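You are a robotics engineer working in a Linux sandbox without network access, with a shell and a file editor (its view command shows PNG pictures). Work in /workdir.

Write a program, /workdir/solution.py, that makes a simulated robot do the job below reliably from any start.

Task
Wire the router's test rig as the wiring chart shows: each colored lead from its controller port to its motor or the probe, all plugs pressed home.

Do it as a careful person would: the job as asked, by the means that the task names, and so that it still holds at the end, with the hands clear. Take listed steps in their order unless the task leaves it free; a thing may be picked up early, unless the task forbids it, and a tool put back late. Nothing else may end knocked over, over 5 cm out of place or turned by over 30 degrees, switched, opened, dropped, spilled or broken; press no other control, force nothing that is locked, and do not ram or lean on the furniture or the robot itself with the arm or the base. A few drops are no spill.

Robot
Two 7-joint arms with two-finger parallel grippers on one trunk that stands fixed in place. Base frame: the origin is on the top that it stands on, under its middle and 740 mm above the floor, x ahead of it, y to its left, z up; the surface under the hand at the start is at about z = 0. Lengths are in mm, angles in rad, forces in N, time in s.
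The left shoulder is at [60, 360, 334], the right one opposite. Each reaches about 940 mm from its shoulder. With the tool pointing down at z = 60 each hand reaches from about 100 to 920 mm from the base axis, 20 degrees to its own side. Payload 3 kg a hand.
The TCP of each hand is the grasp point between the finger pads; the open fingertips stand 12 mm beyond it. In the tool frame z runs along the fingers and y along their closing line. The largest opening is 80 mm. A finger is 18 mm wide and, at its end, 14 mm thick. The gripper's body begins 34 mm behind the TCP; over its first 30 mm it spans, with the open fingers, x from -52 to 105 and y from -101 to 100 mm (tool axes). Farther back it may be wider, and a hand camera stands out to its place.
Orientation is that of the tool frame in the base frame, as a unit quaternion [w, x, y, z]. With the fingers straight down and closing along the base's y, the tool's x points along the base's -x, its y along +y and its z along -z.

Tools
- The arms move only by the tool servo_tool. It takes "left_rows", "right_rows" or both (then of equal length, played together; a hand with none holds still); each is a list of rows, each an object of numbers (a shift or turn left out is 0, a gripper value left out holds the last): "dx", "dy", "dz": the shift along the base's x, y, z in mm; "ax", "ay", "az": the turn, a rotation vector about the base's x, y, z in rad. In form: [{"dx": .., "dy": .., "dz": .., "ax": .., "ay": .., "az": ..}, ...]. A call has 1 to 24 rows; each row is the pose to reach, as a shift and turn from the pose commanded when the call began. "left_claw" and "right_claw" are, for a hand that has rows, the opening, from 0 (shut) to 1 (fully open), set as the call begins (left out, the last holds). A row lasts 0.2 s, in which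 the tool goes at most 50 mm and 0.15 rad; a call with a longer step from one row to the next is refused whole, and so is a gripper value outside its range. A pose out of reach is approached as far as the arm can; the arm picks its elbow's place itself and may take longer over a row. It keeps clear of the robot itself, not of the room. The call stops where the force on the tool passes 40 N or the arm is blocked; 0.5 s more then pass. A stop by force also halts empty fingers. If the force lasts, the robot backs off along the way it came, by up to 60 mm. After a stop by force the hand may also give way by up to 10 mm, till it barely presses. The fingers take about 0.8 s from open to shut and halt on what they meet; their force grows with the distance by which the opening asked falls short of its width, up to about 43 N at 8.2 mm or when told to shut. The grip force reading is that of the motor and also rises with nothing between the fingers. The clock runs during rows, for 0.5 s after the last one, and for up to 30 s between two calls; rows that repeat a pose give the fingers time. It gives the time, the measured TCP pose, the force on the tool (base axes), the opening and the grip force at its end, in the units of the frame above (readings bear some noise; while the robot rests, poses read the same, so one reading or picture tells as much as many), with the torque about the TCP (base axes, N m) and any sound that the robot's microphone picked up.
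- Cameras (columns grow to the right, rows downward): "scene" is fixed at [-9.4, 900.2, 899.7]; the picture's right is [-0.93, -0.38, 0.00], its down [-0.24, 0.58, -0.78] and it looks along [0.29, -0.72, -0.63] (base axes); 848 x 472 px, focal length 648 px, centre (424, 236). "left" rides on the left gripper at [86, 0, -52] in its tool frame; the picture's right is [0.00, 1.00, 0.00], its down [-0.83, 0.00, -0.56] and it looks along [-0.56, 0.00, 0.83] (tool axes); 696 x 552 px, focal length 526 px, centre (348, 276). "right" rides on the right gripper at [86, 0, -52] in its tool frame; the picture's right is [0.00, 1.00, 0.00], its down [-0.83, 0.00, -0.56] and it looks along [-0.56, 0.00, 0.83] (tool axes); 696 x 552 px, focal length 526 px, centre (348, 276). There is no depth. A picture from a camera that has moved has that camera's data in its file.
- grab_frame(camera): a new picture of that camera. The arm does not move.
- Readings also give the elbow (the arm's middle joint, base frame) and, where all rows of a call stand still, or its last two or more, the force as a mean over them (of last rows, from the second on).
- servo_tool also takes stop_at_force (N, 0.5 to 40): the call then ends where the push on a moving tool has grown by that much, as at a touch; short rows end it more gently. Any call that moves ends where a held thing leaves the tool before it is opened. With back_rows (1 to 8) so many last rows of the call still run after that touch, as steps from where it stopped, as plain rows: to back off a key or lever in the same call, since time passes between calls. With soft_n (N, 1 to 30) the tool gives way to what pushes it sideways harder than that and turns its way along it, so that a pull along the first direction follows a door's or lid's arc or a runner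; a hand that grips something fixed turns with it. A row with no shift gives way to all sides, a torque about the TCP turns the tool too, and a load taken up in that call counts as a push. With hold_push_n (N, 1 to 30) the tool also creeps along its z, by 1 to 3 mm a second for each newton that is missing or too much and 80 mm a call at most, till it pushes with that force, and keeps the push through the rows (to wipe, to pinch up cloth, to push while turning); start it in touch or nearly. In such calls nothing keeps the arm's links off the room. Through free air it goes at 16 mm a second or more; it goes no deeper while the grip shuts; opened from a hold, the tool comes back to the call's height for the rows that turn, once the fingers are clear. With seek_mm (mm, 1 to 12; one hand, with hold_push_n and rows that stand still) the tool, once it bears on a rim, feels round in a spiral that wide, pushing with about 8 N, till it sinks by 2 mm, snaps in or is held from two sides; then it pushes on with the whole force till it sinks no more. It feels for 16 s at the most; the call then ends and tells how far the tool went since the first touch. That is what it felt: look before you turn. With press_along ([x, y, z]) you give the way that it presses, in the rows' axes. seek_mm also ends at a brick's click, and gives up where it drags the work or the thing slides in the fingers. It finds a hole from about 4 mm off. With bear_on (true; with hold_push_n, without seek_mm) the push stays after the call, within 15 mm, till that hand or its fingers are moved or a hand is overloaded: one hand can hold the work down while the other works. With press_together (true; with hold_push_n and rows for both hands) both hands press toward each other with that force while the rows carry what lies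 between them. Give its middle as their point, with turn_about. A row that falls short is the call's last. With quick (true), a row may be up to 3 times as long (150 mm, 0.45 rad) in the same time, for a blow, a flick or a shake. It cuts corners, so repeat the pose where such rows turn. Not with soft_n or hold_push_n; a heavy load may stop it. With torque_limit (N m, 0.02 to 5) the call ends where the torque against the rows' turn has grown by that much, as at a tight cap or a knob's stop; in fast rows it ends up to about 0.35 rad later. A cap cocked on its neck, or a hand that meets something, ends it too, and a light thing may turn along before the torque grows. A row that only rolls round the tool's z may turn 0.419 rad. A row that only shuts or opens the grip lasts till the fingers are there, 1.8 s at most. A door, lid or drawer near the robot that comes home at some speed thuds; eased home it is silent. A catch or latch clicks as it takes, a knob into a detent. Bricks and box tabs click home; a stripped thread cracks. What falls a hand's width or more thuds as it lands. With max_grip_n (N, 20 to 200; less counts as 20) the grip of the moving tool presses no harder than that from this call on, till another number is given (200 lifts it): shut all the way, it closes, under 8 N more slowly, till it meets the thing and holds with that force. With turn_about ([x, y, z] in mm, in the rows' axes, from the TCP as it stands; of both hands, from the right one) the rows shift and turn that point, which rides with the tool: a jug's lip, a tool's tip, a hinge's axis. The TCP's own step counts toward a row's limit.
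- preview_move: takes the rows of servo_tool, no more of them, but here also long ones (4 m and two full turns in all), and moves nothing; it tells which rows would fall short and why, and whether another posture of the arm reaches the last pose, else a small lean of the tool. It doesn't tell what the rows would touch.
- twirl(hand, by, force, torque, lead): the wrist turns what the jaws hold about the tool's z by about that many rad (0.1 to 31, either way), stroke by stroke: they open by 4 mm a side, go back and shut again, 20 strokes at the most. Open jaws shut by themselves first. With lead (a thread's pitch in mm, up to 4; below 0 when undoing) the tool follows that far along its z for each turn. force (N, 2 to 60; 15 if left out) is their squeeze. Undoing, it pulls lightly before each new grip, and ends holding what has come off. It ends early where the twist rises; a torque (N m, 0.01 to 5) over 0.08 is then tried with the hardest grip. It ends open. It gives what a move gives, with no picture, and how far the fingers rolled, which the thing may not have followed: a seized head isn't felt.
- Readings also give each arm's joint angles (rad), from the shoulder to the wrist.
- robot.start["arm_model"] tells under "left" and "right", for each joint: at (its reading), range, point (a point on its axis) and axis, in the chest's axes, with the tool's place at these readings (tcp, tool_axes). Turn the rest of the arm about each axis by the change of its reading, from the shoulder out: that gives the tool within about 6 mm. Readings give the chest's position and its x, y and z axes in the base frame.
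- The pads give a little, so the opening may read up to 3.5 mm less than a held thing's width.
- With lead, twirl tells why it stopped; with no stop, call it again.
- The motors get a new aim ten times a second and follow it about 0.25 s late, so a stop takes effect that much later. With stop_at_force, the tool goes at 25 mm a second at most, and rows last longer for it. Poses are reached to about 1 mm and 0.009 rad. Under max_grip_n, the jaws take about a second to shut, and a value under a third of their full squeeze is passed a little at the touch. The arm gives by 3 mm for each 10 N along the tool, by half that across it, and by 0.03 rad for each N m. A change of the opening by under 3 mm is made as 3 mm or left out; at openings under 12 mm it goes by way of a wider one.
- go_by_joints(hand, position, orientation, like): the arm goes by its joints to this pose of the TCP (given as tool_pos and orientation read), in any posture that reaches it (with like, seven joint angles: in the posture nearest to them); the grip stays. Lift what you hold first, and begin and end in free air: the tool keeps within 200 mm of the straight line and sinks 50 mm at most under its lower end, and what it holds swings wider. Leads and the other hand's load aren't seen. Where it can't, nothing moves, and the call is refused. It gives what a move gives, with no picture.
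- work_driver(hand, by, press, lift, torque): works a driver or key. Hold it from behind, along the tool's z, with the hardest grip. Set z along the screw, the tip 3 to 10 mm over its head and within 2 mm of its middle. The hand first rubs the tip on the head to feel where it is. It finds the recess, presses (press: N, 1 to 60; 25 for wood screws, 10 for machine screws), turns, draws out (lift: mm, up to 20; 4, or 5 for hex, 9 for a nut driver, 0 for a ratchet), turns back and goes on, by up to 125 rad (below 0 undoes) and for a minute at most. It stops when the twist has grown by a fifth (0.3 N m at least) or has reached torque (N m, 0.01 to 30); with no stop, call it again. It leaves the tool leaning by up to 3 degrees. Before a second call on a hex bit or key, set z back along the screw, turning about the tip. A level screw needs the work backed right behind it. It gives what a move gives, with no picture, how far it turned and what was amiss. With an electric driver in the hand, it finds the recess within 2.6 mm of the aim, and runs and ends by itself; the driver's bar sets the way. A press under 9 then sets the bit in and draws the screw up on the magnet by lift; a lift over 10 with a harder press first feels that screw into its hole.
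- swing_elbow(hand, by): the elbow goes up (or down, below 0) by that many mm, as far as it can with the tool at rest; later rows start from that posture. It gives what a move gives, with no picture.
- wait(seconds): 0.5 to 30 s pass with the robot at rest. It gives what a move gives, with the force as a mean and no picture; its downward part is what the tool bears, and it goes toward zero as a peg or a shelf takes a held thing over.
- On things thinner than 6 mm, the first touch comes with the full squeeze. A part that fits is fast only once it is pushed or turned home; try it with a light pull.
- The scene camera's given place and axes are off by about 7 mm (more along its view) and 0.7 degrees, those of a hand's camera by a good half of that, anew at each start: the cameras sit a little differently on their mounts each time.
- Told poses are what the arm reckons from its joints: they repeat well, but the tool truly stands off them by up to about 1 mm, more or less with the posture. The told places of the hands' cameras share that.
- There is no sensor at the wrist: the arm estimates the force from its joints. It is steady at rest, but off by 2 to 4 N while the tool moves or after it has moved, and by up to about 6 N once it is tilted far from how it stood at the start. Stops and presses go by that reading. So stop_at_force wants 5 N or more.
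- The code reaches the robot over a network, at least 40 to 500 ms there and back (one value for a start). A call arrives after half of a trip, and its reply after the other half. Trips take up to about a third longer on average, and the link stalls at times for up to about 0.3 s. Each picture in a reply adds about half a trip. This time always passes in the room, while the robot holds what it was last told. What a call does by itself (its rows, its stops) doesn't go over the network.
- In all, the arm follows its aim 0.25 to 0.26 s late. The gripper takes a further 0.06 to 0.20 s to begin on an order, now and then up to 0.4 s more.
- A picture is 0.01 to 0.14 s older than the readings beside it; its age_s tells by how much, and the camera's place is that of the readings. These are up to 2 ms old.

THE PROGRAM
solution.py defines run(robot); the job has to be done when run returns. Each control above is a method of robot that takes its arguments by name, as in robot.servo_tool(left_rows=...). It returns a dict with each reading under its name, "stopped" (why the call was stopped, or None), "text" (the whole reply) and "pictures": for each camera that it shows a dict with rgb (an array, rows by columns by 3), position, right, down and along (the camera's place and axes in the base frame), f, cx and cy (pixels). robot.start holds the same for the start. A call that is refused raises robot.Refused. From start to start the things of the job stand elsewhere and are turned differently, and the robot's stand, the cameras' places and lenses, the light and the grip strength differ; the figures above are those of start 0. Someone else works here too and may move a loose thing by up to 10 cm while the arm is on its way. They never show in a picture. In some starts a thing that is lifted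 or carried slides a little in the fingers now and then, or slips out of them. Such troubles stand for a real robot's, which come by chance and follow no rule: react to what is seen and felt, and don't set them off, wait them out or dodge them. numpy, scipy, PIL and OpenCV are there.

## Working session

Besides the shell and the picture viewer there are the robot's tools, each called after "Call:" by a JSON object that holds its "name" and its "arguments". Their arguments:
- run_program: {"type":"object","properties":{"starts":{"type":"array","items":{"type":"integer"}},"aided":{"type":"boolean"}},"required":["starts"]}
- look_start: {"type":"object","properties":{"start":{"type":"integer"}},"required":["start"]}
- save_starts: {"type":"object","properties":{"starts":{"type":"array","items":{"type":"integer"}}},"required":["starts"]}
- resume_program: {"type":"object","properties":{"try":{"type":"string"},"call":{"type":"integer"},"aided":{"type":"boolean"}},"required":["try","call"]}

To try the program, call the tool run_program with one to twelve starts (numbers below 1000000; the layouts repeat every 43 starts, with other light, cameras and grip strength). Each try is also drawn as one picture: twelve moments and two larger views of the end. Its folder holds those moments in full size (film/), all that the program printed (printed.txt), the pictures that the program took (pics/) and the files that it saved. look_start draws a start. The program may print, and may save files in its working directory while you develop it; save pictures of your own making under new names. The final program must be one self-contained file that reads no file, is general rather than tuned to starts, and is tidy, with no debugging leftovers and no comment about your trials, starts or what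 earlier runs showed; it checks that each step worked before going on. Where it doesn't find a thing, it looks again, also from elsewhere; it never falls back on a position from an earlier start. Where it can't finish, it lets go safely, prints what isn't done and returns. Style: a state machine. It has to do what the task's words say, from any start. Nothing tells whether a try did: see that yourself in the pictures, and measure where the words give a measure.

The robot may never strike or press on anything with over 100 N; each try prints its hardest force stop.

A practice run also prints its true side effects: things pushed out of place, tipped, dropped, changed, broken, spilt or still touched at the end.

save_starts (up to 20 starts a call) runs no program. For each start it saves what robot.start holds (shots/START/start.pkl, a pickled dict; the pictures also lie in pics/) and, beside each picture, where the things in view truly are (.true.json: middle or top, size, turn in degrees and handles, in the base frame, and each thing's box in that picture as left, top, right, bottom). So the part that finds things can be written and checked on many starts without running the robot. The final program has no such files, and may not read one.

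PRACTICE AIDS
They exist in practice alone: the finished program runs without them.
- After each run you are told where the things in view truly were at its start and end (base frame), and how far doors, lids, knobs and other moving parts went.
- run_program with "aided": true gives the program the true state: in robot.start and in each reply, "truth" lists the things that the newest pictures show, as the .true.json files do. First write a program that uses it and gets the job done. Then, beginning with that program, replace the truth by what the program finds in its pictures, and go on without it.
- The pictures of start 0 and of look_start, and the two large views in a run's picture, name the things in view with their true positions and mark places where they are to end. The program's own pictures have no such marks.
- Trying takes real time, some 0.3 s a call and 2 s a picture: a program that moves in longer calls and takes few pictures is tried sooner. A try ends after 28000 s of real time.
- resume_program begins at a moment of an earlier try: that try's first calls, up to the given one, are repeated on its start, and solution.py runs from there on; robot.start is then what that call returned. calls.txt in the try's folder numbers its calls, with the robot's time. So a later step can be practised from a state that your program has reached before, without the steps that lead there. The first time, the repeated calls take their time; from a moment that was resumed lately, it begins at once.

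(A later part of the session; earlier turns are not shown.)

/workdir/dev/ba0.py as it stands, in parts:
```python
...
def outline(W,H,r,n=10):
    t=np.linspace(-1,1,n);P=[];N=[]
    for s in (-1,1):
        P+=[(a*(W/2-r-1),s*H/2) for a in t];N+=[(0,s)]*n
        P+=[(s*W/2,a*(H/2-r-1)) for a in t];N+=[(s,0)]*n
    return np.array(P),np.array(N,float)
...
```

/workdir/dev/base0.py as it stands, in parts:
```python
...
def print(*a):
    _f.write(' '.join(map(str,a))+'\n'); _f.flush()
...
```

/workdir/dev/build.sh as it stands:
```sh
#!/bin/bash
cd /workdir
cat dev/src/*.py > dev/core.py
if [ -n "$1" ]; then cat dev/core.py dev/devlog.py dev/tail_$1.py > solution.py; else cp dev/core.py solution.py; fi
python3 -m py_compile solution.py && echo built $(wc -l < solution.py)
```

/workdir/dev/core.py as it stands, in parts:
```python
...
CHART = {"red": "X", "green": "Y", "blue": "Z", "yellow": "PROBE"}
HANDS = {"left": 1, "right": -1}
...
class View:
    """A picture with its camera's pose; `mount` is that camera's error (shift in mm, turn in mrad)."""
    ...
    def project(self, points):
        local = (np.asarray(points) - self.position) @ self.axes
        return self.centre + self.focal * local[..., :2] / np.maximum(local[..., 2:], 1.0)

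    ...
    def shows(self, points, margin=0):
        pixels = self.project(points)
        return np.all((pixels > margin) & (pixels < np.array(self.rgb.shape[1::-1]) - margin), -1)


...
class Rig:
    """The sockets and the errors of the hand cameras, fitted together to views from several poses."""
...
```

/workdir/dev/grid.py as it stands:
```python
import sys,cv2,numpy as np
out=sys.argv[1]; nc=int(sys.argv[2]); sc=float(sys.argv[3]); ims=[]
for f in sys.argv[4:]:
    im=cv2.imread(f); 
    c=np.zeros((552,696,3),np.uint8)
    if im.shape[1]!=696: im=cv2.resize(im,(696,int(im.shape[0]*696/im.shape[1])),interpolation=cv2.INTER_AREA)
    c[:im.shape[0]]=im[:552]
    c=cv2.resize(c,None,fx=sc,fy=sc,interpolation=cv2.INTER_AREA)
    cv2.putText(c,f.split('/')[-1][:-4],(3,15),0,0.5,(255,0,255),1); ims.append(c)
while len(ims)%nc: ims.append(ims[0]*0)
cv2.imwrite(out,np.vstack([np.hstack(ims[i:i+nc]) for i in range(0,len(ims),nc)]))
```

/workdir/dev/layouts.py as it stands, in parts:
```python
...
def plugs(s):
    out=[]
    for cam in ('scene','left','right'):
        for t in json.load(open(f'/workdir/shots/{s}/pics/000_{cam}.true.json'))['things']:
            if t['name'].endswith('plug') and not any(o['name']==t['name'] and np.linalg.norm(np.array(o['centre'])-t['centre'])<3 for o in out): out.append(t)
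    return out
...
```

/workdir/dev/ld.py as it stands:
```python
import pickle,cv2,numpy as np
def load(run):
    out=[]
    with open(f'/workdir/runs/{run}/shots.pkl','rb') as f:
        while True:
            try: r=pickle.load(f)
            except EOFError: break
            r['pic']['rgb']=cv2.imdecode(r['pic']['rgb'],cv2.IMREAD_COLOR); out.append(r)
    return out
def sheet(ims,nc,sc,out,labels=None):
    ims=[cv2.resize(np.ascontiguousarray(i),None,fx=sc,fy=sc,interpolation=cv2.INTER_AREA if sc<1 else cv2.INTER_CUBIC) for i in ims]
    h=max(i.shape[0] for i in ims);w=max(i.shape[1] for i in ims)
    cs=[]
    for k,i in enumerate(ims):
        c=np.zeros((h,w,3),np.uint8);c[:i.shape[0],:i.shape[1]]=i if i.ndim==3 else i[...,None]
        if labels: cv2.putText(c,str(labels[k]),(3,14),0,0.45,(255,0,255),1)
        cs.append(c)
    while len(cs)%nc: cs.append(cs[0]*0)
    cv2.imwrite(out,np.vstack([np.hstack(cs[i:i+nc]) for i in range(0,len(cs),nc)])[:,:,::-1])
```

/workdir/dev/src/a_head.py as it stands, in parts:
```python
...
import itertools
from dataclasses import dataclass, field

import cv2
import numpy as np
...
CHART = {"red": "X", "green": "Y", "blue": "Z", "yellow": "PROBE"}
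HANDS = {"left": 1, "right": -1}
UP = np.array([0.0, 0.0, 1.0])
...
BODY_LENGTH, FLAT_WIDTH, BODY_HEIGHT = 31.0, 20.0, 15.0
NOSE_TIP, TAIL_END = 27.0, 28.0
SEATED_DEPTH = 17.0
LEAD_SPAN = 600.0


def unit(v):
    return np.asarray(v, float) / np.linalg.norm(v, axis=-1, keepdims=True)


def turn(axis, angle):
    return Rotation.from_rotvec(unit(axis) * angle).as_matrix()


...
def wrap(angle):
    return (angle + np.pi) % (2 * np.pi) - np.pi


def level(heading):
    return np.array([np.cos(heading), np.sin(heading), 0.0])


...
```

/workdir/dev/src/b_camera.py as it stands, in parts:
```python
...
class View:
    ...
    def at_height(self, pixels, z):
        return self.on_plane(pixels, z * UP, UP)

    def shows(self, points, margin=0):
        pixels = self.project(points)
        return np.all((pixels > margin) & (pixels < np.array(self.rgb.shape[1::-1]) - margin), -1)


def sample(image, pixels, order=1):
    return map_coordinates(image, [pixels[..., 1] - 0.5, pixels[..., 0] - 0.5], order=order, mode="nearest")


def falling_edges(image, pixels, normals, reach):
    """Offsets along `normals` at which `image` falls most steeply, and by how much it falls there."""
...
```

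View /workdir/dev/g.png

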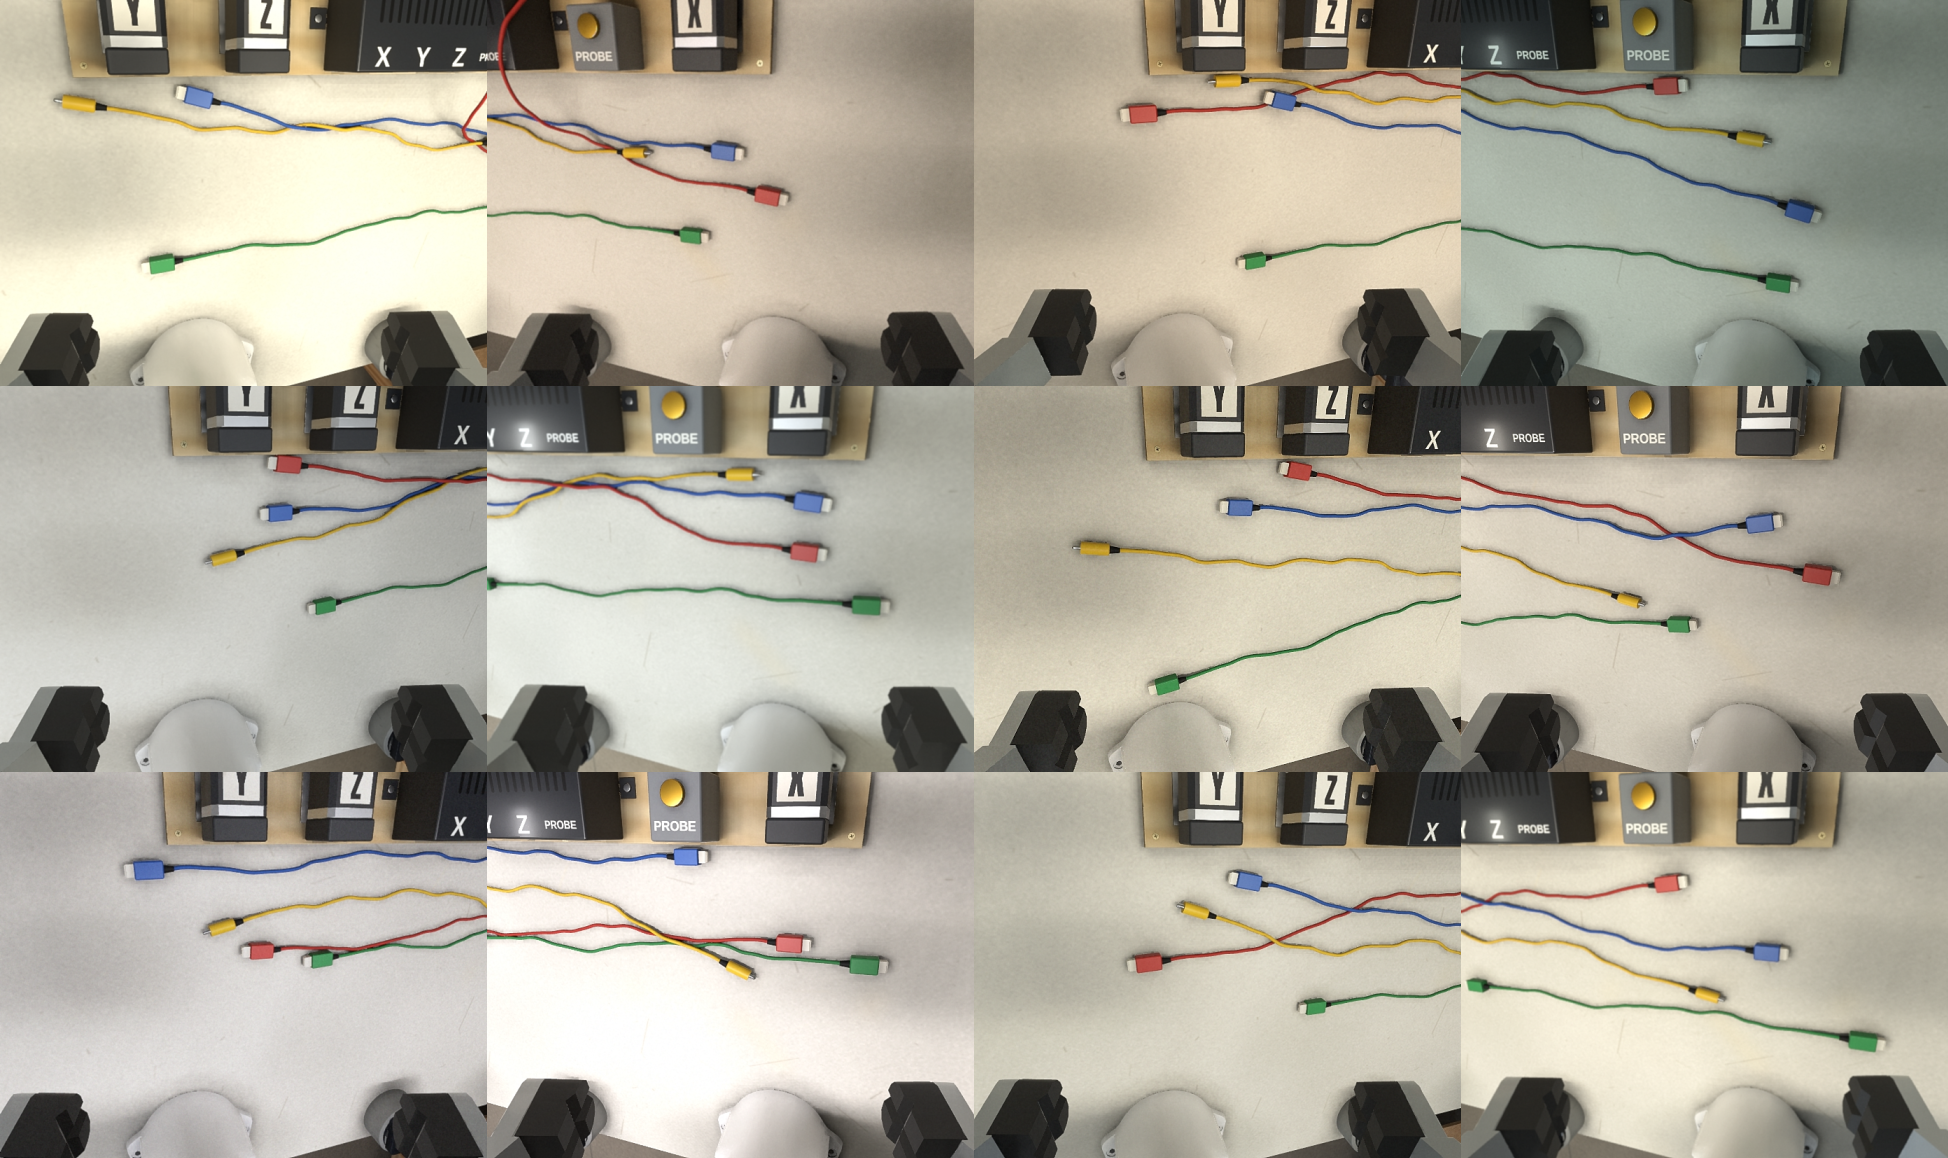

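```bash
cd /workdir/dev; ./build.sh >/dev/null; cp core.py /tmp/core_old.py; cat > t_col.py <<'E'
from core import *
import pickle, layouts
def balanced(rgb):
    rgb=rgb.astype(np.float32); s=rgb[::4,::4].reshape(-1,3); top=s.max(1)
    pale=s[(top>0.5*np.percentile(top,80))&(top<250)&(s.min(1)>0.68*top)]
    tint=np.median(pale/pale.mean(1,keepdims=True),0)
    return np.minimum(rgb/tint,255),tint
st={c:[] for c in list(CHART)+['board','table']}
for s in range(43):
    S=pickle.load(open(f'../shots/{s}/start.pkl','rb'))
    for h in HANDS:
        v=View(S['pictures'][h]); im,t=balanced(v.rgb); hsv=cv2.cvtColor(cv2.GaussianBlur(im,(0,0),.7)/255,cv2.COLOR_RGB2HSV)
        for p in layouts.plugs(s):
            c=np.array(p['centre'])
            if v.shows(c,30):
                u=v.project(c).astype(int); w=hsv[u[1]-12:u[1]+13,u[0]-12:u[0]+13].reshape(-1,3); w=w[w[:,1]>0.3]
                if len(w)>200: st[p['name'].split()[0]].append(np.r_[(np.median((w[:,0]+30)%360)-30),np.median(w[:,1:],0),t])
        P=np.array([[480,y,14.] for y in (120,240,-160,-300)])
        for c in P:
            if v.shows(c,5): u=v.project(c).astype(int); st['board'].append(np.r_[hsv[u[1],u[0]],t])
np.set_printoptions(precision=2,suppress=True)
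for c,a in st.items():
    if a: print(c,len(a)); print(np.percentile(a,[0,5,50,95,100],axis=0).T[:3])
print(np.percentile(np.array(st['red'])[:,3:],[0,50,100],axis=0))
E
python3 t_col.py; ls ../runs/00{7,8,9}*/pics ../runs/010*/pics ../runs/011*/pics | head -80
```

```text
red 3
[[0.65 0.78 1.94 3.3  3.45]
 [0.6  0.61 0.69 0.71 0.71]
 [0.52 0.52 0.55 0.59 0.6 ]]
blue 4
[[222.06 222.13 222.98 223.44 223.44]
 [  0.6    0.6    0.65   0.69   0.69]
 [  0.52   0.52   0.55   0.69   0.71]]
yellow 1
[[46.51 46.51 46.51 46.51 46.51]
 [ 0.74  0.74  0.74  0.74  0.74]
 [ 0.84  0.84  0.84  0.84  0.84]]
board 59
[[  1.26  32.24  38.53  58.45 334.03]
 [  0.01   0.01   0.28   0.34   0.36]
 [  0.29   0.33   0.56   0.73   0.76]]
[[1.07 1.   0.9 ]
 [1.08 1.01 0.92]
 [1.09 1.01 0.92]]
../runs/008_start0/pics:
000_left.json
000_left.png
000_right.json
000_right.png
000_scene.json
000_scene.png
005_left.json
005_left.png
008_left.json
008_left.png
010_left.json
010_left.png
013_left.json
013_left.png
015_left.json
015_left.png
017_left.json
017_left.png
020_right.json
020_right.png
037_right.json
037_right.png
038_left.json
038_left.png

../runs/009_start0/pics:
063_left.json
063_left.png
067_right.json
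067_right.png
074_left.json
074_left.png

../runs/010_start0/pics:
000_left.json
000_left.png
000_right.json
000_right.png
000_scene.json
000_scene.png
006_left.json
006_left.png
011_right.json
011_right.png
013_right.json
013_right.png
016_right.json
016_right.png
018_left.json
018_left.png
020_left.json
020_left.png
026_left.json
026_left.png

../runs/010_start10/pics:
000_left.json
000_left.png
000_right.json
000_right.png
000_scene.json
000_scene.png
006_left.json
006_left.png
012_right.json
012_right.png
014_right.json
014_right.png
016_right.json
016_right.png
018_left.json
018_left.png
021_left.json
021_left.png
027_left.json
027_left.png

../runs/011_start3/pics:
000_left.jsonls: cannot access '../runs/007*/pics': No such file or directory
```

```bash
cd /workdir/dev; cat > t_col.py <<'E'
from core import *
from ld import *
def balanced(rgb):
    rgb=rgb.astype(np.float32); s=rgb[::4,::4].reshape(-1,3); top=s.max(1)
    pale=s[(top>0.5*np.percentile(top,80))&(top<250)&(s.min(1)>0.68*top)]
    tint=np.median(pale/pale.mean(1,keepdims=True),0)
    return np.minimum(rgb/tint,255),tint
np.set_printoptions(precision=2,suppress=True)
st={c:[] for c in list(CHART)}
for s in (41,10,22,34,19,5):
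    for r in load(f'012_start{s}'):
        v=View(r['pic']); im,t=balanced(v.rgb); hsv=cv2.cvtColor(cv2.GaussianBlur(im,(0,0),.7)/255,cv2.COLOR_RGB2HSV)
        for p in r['truth']:
            if not p['name'].endswith('plug'): continue
            c=np.array(p['centre'])
            if v.shows(c,30):
                u=v.project(c).astype(int); w=hsv[u[1]-12:u[1]+13,u[0]-12:u[0]+13].reshape(-1,3); w=w[w[:,1]>0.3]
                if len(w)>200:
                    h=(w[:,0]+30)%360-30
                    st[p['name'].split()[0]].append(np.r_[np.median(h),np.percentile(w[:,1],20),np.median(w[:,1:],0),t])
    print(s,t)
for c,a in st.items():
    if a: print(c,len(a)); print(np.percentile(a,[0,5,50,95,100],axis=0).T[:4])
E
python3 t_col.py; python3 grid.py g.png 4 0.55 ../runs/008_start0/pics/0{13,15,17,38}_left.png ../runs/009_start0/pics/063_left.png ../runs/010_start0/pics/0{18,20}_left.png ../runs/010_start10/pics/021_left.png
```

```text
41 [1.08 1.01 0.91]
10 [0.98 1.05 0.97]
22 [1.01 1.02 0.97]
34 [1.06 1.01 0.93]
19 [1.04 1.   0.96]
5 [1.05 1.02 0.93]
red 42
[[-1.88 -0.44  1.79  3.53  4.19]
 [ 0.43  0.49  0.66  0.73  0.74]
 [ 0.43  0.5   0.67  0.75  0.77]
 [ 0.29  0.35  0.55  0.76  0.83]]
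green 13
[[136.96 137.18 138.14 139.36 139.87]
 [  0.42   0.43   0.47   0.51   0.52]
 [  0.43   0.45   0.5    0.55   0.55]
 [  0.44   0.47   0.55   0.64   0.7 ]]
blue 51
[[220.71 221.2  222.32 224.03 224.92]
 [  0.46   0.48   0.67   0.73   0.76]
 [  0.46   0.49   0.68   0.74   0.76]
 [  0.32   0.42   0.57   0.79   0.9 ]]
yellow 36
[[44.16 45.44 46.12 46.67 46.81]
 [ 0.53  0.54  0.64  0.74  0.77]
 [ 0.64  0.67  0.73  0.77  0.78]
 [ 0.43  0.48  0.69  0.82  0.9 ]]
```

View /workdir/dev/g.png

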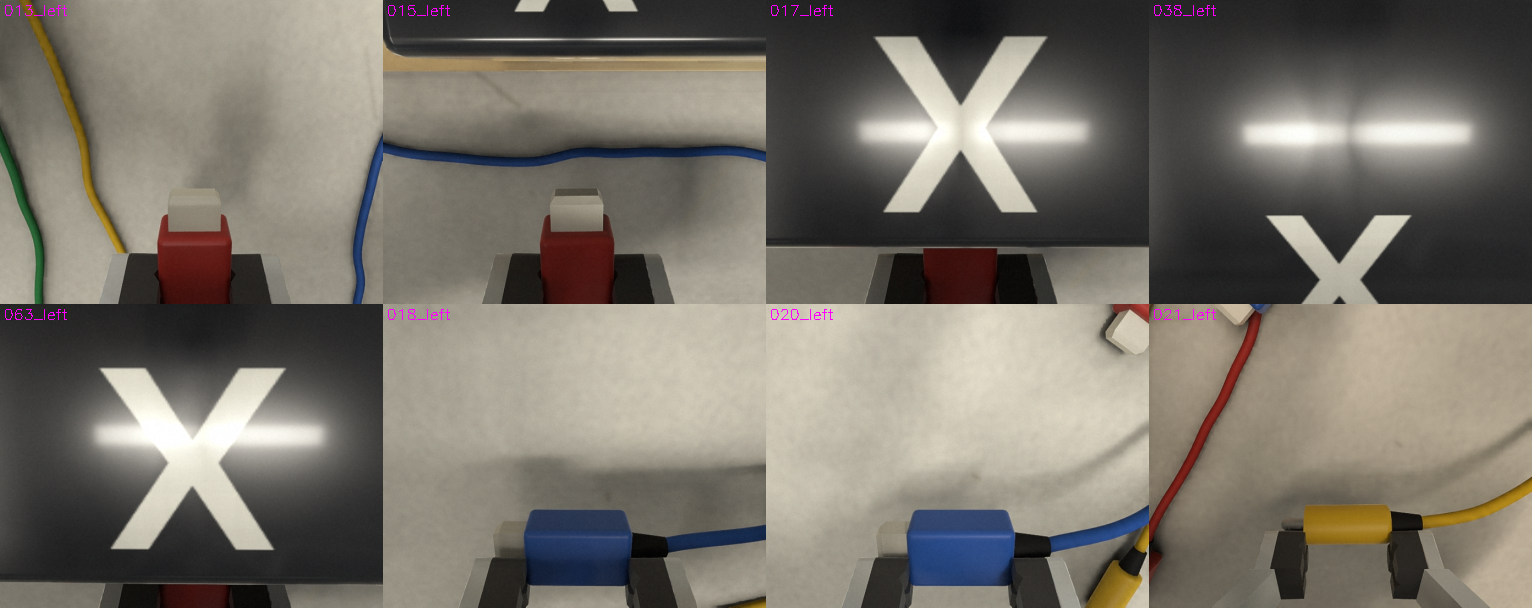

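```bash
cd /workdir/dev; cat > src/d_plugs.py <<'E'
# ---------------------------------------------------------------- the leads

def prism(section, x0, x1):
    return np.array([[x, y, z] for x in (x0, x1) for y, z in section])


def ring(radius):
    return radius * level(np.linspace(0, 2 * np.pi, 20, endpoint=False))[:, :2]


def rectangle(width, height):
    return np.array([[1, 1], [1, -1], [-1, -1], [-1, 1]]) * [width / 2, height / 2]


HALF_BODY = BODY_LENGTH / 2
FLAT_BODY = np.vstack([prism(rectangle(FLAT_WIDTH - dy, BODY_HEIGHT - dz), dx - HALF_BODY, HALF_BODY - dx)
                       for dx, dy, dz in ((0, 1.8, 1.8), (0.9, 0, 1.8), (0.9, 1.8, 0))])
ROUND_BODY = prism(ring(BODY_HEIGHT / 2), -HALF_BODY, HALF_BODY)
FLAT_NOSE, ROUND_NOSE = prism(rectangle(14.5, 8), HALF_BODY, NOSE_TIP), prism(ring(3), HALF_BODY, NOSE_TIP)
TAIL = prism(ring(4), -TAIL_END, -HALF_BODY)


@dataclass(eq=False)
class Plug:
    """A plug's pose: its x points to the nose, its y runs across the wide side."""
    color: str
    centre: np.ndarray
    axes: np.ndarray
    score: float = 0.0

    @property
    def is_round(self):
        return CHART[self.color] == "PROBE"

    @property
    def width(self):
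        return BODY_HEIGHT if self.is_round else FLAT_WIDTH

    @property
    def heading(self):
        return np.arctan2(self.axes[1, 0], self.axes[0, 0])

    @property
    def body(self):
        return self.place(ROUND_BODY if self.is_round else FLAT_BODY)

    @property
    def nose(self):
        return self.place(ROUND_NOSE if self.is_round else FLAT_NOSE)

    def place(self, points):
        return self.centre + np.asarray(points) @ self.axes.T

    def moved(self, change):
        """Shifted and turned by `change`, which counts along and about the plug's own axes."""
        return Plug(self.color, self.place(change[:3]), self.axes @ Rotation.from_rotvec(change[3:]).as_matrix())


def lying(color, point, heading):
    return Plug(color, np.array([point[0], point[1], BODY_HEIGHT / 2]), turn(UP, heading))


def hull_of(view, points):
    return cv2.convexHull(view.project(points).astype(np.float32))[:, 0].astype(float)


def outside_hull(hull, pixels):
    """How far the pixels lie outside a convex outline (below zero inside it)."""
    normals = unit((np.roll(hull, -1, 0) - hull)[:, ::-1] * [1, -1])
    return (pixels @ normals.T - (hull * normals).sum(1)).max(1)


def outside_color(view, plug, pixels):
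    """The same for the patch in which the plug shows its color: its body less the nose or tail in front of it."""
    distance = outside_hull(hull_of(view, plug.body), pixels)
    ahead = (view.position - plug.centre) @ plug.axes[:, 0]
    if abs(ahead) > HALF_BODY:
        cover = plug.nose if ahead > 0 else plug.place(TAIL)
        distance = np.maximum(distance, -outside_hull(hull_of(view, cover), pixels))
    return distance


def color_share(view, plug):
    """The share of that patch which does show the color."""
    hull = hull_of(view, plug.body)
    pixels = np.stack(np.meshgrid(*np.linspace(hull.min(0), hull.max(0), 24).T), -1).reshape(-1, 2)
    pixels = pixels[(outside_color(view, plug, pixels) < 0) & view.holds(pixels)]
    return sample(view.masks[plug.color], pixels, 0).mean() if len(pixels) > 30 else 0.0


def fit_plug(view, guess, slack):
    """Fit the plug to its color's outline. `slack` tells how far it may be shifted and turned from `guess`."""
    scale = view.focal / np.linalg.norm(guess.centre - view.position)
    mask = view.masks[guess.color]
    contours = cv2.findContours(mask, cv2.RETR_LIST, cv2.CHAIN_APPROX_NONE)[0]
    pixels = np.vstack([np.zeros((0, 1, 2)), *contours])[:, 0] + 0.5
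    pixels = pixels[view.holds(pixels, 4) & (outside_hull(hull_of(view, guess.body), pixels) < 8 * scale)]
    if len(pixels) < 30:
        return Plug(guess.color, guess.centre, guess.axes)
    pixels = pixels[::1 + len(pixels) // 160]
    soft = cv2.GaussianBlur(mask.astype(np.float32), (0, 0), 1.5)
    normals = unit(1e-9 + np.stack([sample(soft, pixels - d) - sample(soft, pixels + d) for d in np.eye(2)], -1))
    chroma = view.chroma * cv2.dilate(mask, np.ones((7, 7), np.uint8)) * (mask | (view.any_color == 0))
    pixels = pixels + falling_edges(chroma, pixels, normals, 2)[0][:, None] * normals

    def misfit(change, tolerance):
        error = outside_color(view, guess.moved(change), pixels) / scale / tolerance
        return np.concatenate([np.sign(error) * np.sqrt(np.log1p(error ** 2) * 30 / len(pixels)), change / slack])

    change = np.zeros(6)
    for tolerance in (2.0, 0.6, 0.25):
        change = least_squares(misfit, change + 1e-3, args=(tolerance,), x_scale=slack, diff_step=None,
                               method="lm", max_nfev=100).x
    plug = guess.moved(change)
    plug.score = color_share(view, plug) * np.mean(np.abs(outside_color(view, plug, pixels)) < 0.6 + 0.5 * scale)
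    return plug


def tail_evidence(view, plug):
    """How clearly the black tail, and then the cable, leave the plug's back end: from 0 to 1."""
    tail = view.project(plug.place([[x, y, 2] for x in (-21, -23, -25) for y in (-1, 1)]))
    cable = view.project(plug.place([[x, y, z] for x in (-33, -37) for y in (-3, 0, 3) for z in (0, -3)]))
    nose = view.project(plug.place([[x, 0, 2] for x in (21, 23, 25)]))
    dark = [np.clip(1.3 - 2 * sample(view.brightness, p), 0, 1) * (1 - sample(view.any_color, p, 0))
            for p in (tail, nose)]
    wired = min(1.0, 3 * sample(view.masks[plug.color], cable, 0).mean())
    return dark[0].mean() * (0.5 + 0.5 * wired) - 0.3 * dark[1].mean() + 0.1 * wired


def find_plugs(view, color, allowed):
    """The loose plugs of one color. They are the patches too thick for a cable, in the `allowed` pixels."""
    mask = view.masks[color] & allowed
    mask |= cv2.morphologyEx(mask, cv2.MORPH_CLOSE, np.ones((13, 13), np.uint8)) & view.any_color
    rows, columns = np.nonzero(mask)
    pixels = np.column_stack([columns, rows]) + 0.5
    depth = (view.at_height(pixels, BODY_HEIGHT / 2) - view.position) @ view.axes[:, 2]
    thick = np.zeros_like(mask)
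    thick[rows, columns] = cv2.distanceTransform(mask, cv2.DIST_L2, 5)[rows, columns] * depth / view.focal > 5.3
    count, _, _, middles = cv2.connectedComponentsWithStats(thick)
    plugs = []
    for middle in middles[1:count]:
        point = view.at_height(middle + 0.5, BODY_HEIGHT / 2)
        guess = max((lying(color, point, h) for h in np.linspace(-np.pi, np.pi, 36, endpoint=False)),
                    key=lambda p: tail_evidence(view, p) + color_share(view, p))
        plug = fit_plug(view, guess, LYING_SLACK)
        plug.score *= np.clip(0.2 + 1.6 * tail_evidence(view, plug), 0, 1)
        plugs.append(plug)
    return [plug for plug in plugs if plug.score > 0.15]


E
python3 - <<'E'
import re
p='/workdir/dev/src/a_head.py'; s=open(p).read()
s=s.replace("from dataclasses import dataclass, field\n","from dataclasses import dataclass\nfrom functools import cached_property\n")
s=s.replace('HANDS = {','# Hue, its tolerance (degrees) and the least saturation of each lead.\nTINTS = {"red": (2, 18, 0.33), "green": (138, 35, 0.25), "blue": (222, 22, 0.3), "yellow": (46, 10, 0.47)}\nHANDS = {')
s=s.replace("LEAD_SPAN = 600.0\n","LEAD_SPAN = 600.0\nLYING_SLACK = np.array([8.0, 8.0, 2.5, 0.1, 0.08, 0.4])\n")
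s=s.replace("return np.array([np.cos(heading), np.sin(heading), 0.0])","return np.stack([np.cos(heading), np.sin(heading), 0 * heading], -1)")
open(p,'w').write(s)
p='/workdir/dev/src/b_camera.py'; s=open(p).read()
s=s.replace('''    def shows(self, points, margin=0):
        pixels = self.project(points)
        return np.all((pixels > margin) & (pixels < np.array(self.rgb.shape[1::-1]) - margin), -1)
''','''    def holds(self, pixels, margin=0):
        return np.all((pixels > margin) & (pixels < np.array(self.rgb.shape[1::-1]) - margin), -1)

    def shows(self, points, margin=0):
        return self.holds(self.project(points), margin)

    @cached_property
    def hsv(self):
        """Hue, saturation and value, with the color cast taken out by the pale surfaces."""
        rgb = cv2.GaussianBlur(self.rgb.astype(np.float32), (0, 0), 0.6)
        some = rgb[::4, ::4].reshape(-1, 3)
        top = some.max(1)
        pale = some[(top > 0.5 * np.percentile(top, 80)) & (top < 250) & (some.min(1) > 0.68 * top)]
        cast = np.median(pale / pale.mean(1, keepdims=True), 0) if len(pale) > 100 else np.ones(3, np.float32)
        return cv2.cvtColor(np.minimum(rgb / cast / 255, 1), cv2.COLOR_RGB2HSV)

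    @cached_property
    def brightness(self):
        return self.hsv[..., 2] / np.percentile(self.hsv[::4, ::4, 2], 70)

    @cached_property
    def chroma(self):
        return self.hsv[..., 1] * self.brightness

    @cached_property
    def masks(self):
        hue, saturation = self.hsv[..., 0], self.hsv[..., 1]
        masks = {color: (np.abs((hue - middle + 180) % 360 - 180) < spread) & (saturation > least) & (self.chroma > 0.09)
                 for color, (middle, spread, least) in TINTS.items()}
        return {color: cv2.medianBlur(mask.astype(np.uint8), 3) for color, mask in masks.items()}

    @cached_property
    def any_color(self):
        return np.bitwise_or.reduce(list(self.masks.values()))
''')
open(p,'w').write(s)
E
./build.sh; cat > t_rigs.py <<'E'
from core import *
from ld import *
import pickle,time
out={}
for s in (41,10,22,34,19,5):
    R=load(f'012_start{s}'); t=time.time(); rig=Rig([(r['cam'],r['pic']) for r in R[:12]]); out[s]=rig.mounts; print(time.time()-t)
pickle.dump(out,open('mounts12.pkl','wb'))
E
python3 t_rigs.py
cat > t_find.py <<'E'
from core import *
from ld import *
import pickle,time
np.set_printoptions(precision=1,suppress=True,linewidth=160)
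M=pickle.load(open('mounts12.pkl','rb')); ims=[]
for s in (41,10,22,34,19,5):
    for r in load(f'012_start{s}')[-2:]:
        v=View(r['pic'],M[s][r['cam']]); t=time.time(); im=v.rgb.copy()
        T=[p for p in r['truth'] if p['name'].endswith('plug')]
        for c in CHART:
            for p in find_plugs(v,c,np.ones(im.shape[:2],np.uint8)):
                q=min(T,key=lambda q:np.linalg.norm(q['centre']-p.centre))
                print(s,c,p.centre,'err',p.centre-q['centre'],'h %.0f'%np.degrees(wrap(p.heading-np.radians(q['yaw']+90))),'sc %.2f tail %.2f'%(p.score,tail_evidence(v,p)))
        print(len(T),'time',time.time()-t)
E
python3 t_find.py
```

```text
built 543
13.239725589752197
15.076521396636963
14.825286388397217
16.1421639919281
14.005970239639282
14.498354434967041
41 green [235.5 395.2   7.5] err [ 1.5  0.2 -0.5] h -1 sc 0.75 tail 0.87
41 blue [447.7 336.5   7.5] err [ 0.7 -1.5 -0.5] h -3 sc 0.61 tail 0.93
41 yellow [444.9 466.6   7.5] err [ 0.9 -0.4  0.5] h 2 sc 0.73 tail 1.06
8 time 0.46990156173706055
41 red [ 320.3 -330.3    7.5] err [-0.7  0.7 -0.5] h -3 sc 0.70 tail 1.05
41 green [ 246.6 -219.3    7.5] err [-1.4  1.7 -0.5] h -1 sc 0.26 tail 0.79
41 blue [ 374.6 -270.7    7.5] err [-1.4  1.3 -0.5] h -6 sc 0.36 tail 0.75
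41 yellow [ 363.8 -138.     7.5] err [-1.2  2.  -0.5] h -3 sc 0.50 tail 0.72
8 time 1.5225670337677002
10 red [426.2 381.2   7.5] err [-0.8  1.2 -0.5] h -1 sc 0.72 tail 1.05
10 green [200.8 230.9   7.5] err [-2.2 -0.1 -0.5] h 10 sc 0.40 tail 0.77
10 blue [433.7 197.6   7.5] err [-2.3 -3.4 -4.5] h 4 sc 0.50 tail 0.72
10 yellow [462.  274.8   7.5] err [0.  0.8 0.5] h 0 sc 0.38 tail 0.89
8 time 0.5113224983215332
10 red [ 454.7 -231.7    7.5] err [-1.3  0.3 -0.5] h -3 sc 0.48 tail 0.75
10 green [ 202.2 -386.2    7.5] err [-2.8 -1.2 -0.5] h 0 sc 0.88 tail 0.97
10 blue [ 309.8 -404.6    7.5] err [-2.2 -1.6 -0.5] h -8 sc 0.69 tail 1.10
10 yellow [ 395.6 -338.6    7.5] err [-1.4 -0.6  0.5] h -3 sc 0.66 tail 0.92
8 time 0.47026753425598145
22 red [459.4 226.    7.5] err [ 0.4 -4.  -0.5] h 6 sc 0.40 tail 0.81
22 green [258.  159.4   7.5] err [-0.  -3.6 -0.5] h 6 sc 0.39 tail 0.90
22 blue [399.6 235.5   7.5] err [-0.4 -3.5 -0.5] h -1 sc 0.26 tail 0.78
22 yellow [347.  311.4   7.5] err [ 1.  -1.6  0.5] h 1 sc 0.70 tail 1.06
8 time 0.3215935230255127
22 red [ 363.7 -374.     7.5] err [ 0.7 -1.  -0.5] h -7 sc 0.42 tail 0.96
22 green [259.5 156.1   7.4] err [ 1.5 -6.9 -0.6] h 13 sc 0.20 tail 0.90
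22 green [ 303.7 -452.7    7.5] err [-0.3 -1.7 -0.5] h -4 sc 0.57 tail 1.09
22 blue [ 423.5 -374.1    7.5] err [ 0.5 -1.1 -0.5] h -4 sc 0.55 tail 1.05
22 yellow [ 452.2 -289.8    7.5] err [0.2 0.2 0.5] h -2 sc 0.57 tail 0.91
8 time 0.5560894012451172
34 red [456.  176.4   7.5] err [ 1.  -0.6 -0.5] h 0 sc 0.56 tail 0.76
34 green [169.7 362.9   7.5] err [ 0.7  0.9 -0.5] h 3 sc 0.87 tail 1.05
34 blue [412.8 256.5   7.5] err [-0.2 -0.5 -0.5] h 5 sc 0.34 tail 0.89
34 yellow [374.1 437.4   7.5] err [1.1 1.4 0.5] h -0 sc 0.92 tail 1.06
8 time 0.35493993759155273
34 red [ 342.7 -427.     7.5] err [ 1.7 -1.  -0.5] h -6 sc 0.74 tail 1.10
34 green [ 249.4 -248.5    7.5] err [ 2.4  0.5 -0.5] h -7 sc 0.41 tail 0.88
34 blue [ 399.  -355.3    7.5] err [ 2.  -0.3 -0.5] h -2 sc 0.63 tail 1.04
34 yellow [ 276.5 -172.     7.5] err [ 2.5 -0.   0.5] h -1 sc 0.58 tail 0.86
8 time 0.4726269245147705
19 red [338.1 256.4   7.5] err [ 0.1  0.4 -0.5] h 4 sc 0.39 tail 0.74
19 blue [444.8 392.2   7.5] err [ 0.8  1.2 -0.5] h -1 sc 0.86 tail 1.06
19 yellow [374.  308.3   7.5] err [1.  0.3 0.5] h 4 sc 0.51 tail 0.90
8 time 0.3539395332336426
19 red [ 355.7 -358.2    7.5] err [-1.3 -0.2 -0.5] h -2 sc 0.80 tail 1.04
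19 green [ 337.3 -448.9    7.5] err [-1.7 -0.9 -0.5] h -2 sc 0.59 tail 1.06
19 blue [ 455.2 -223.2    7.5] err [-0.8  1.8 -0.5] h -0 sc 0.56 tail 0.85
19 yellow [ 313.2 -292.6    7.5] err [-0.8  0.4 -0.5] h 1 sc 0.55 tail 0.82
8 time 0.4592292308807373
5 red [334.5 372.6   7.5] err [ 1.5  0.6 -0.5] h 7 sc 0.58 tail 1.08
5 green [241.3 124.7   7.5] err [ 1.3 -1.3 -0.5] h 0 sc 0.28 tail 0.72
5 blue [431.3 241.5   7.5] err [ 1.3 -0.5 -0.5] h 1 sc 0.57 tail 0.84
5 yellow [397.  311.5   7.5] err [1.  0.5 0.5] h -1 sc 0.77 tail 1.04
8 time 0.3598458766937256
5 red [ 425.4 -233.     7.5] err [ 0.4  1.  -0.5] h 2 sc 0.54 tail 0.63
5 green [ 238.7 -491.2    7.5] err [ 0.7 -1.2 -0.5] h -10 sc 0.40 tail 0.94
5 blue [ 345.  -364.5    7.5] err [-0.   0.5 -0.5] h -10 sc 0.38 tail 0.96
5 yellow [ 276.7 -286.5    7.5] err [ 1.7 -0.5  0.5] h 1 sc 0.51 tail 0.89
8 time 0.511634111404419
```

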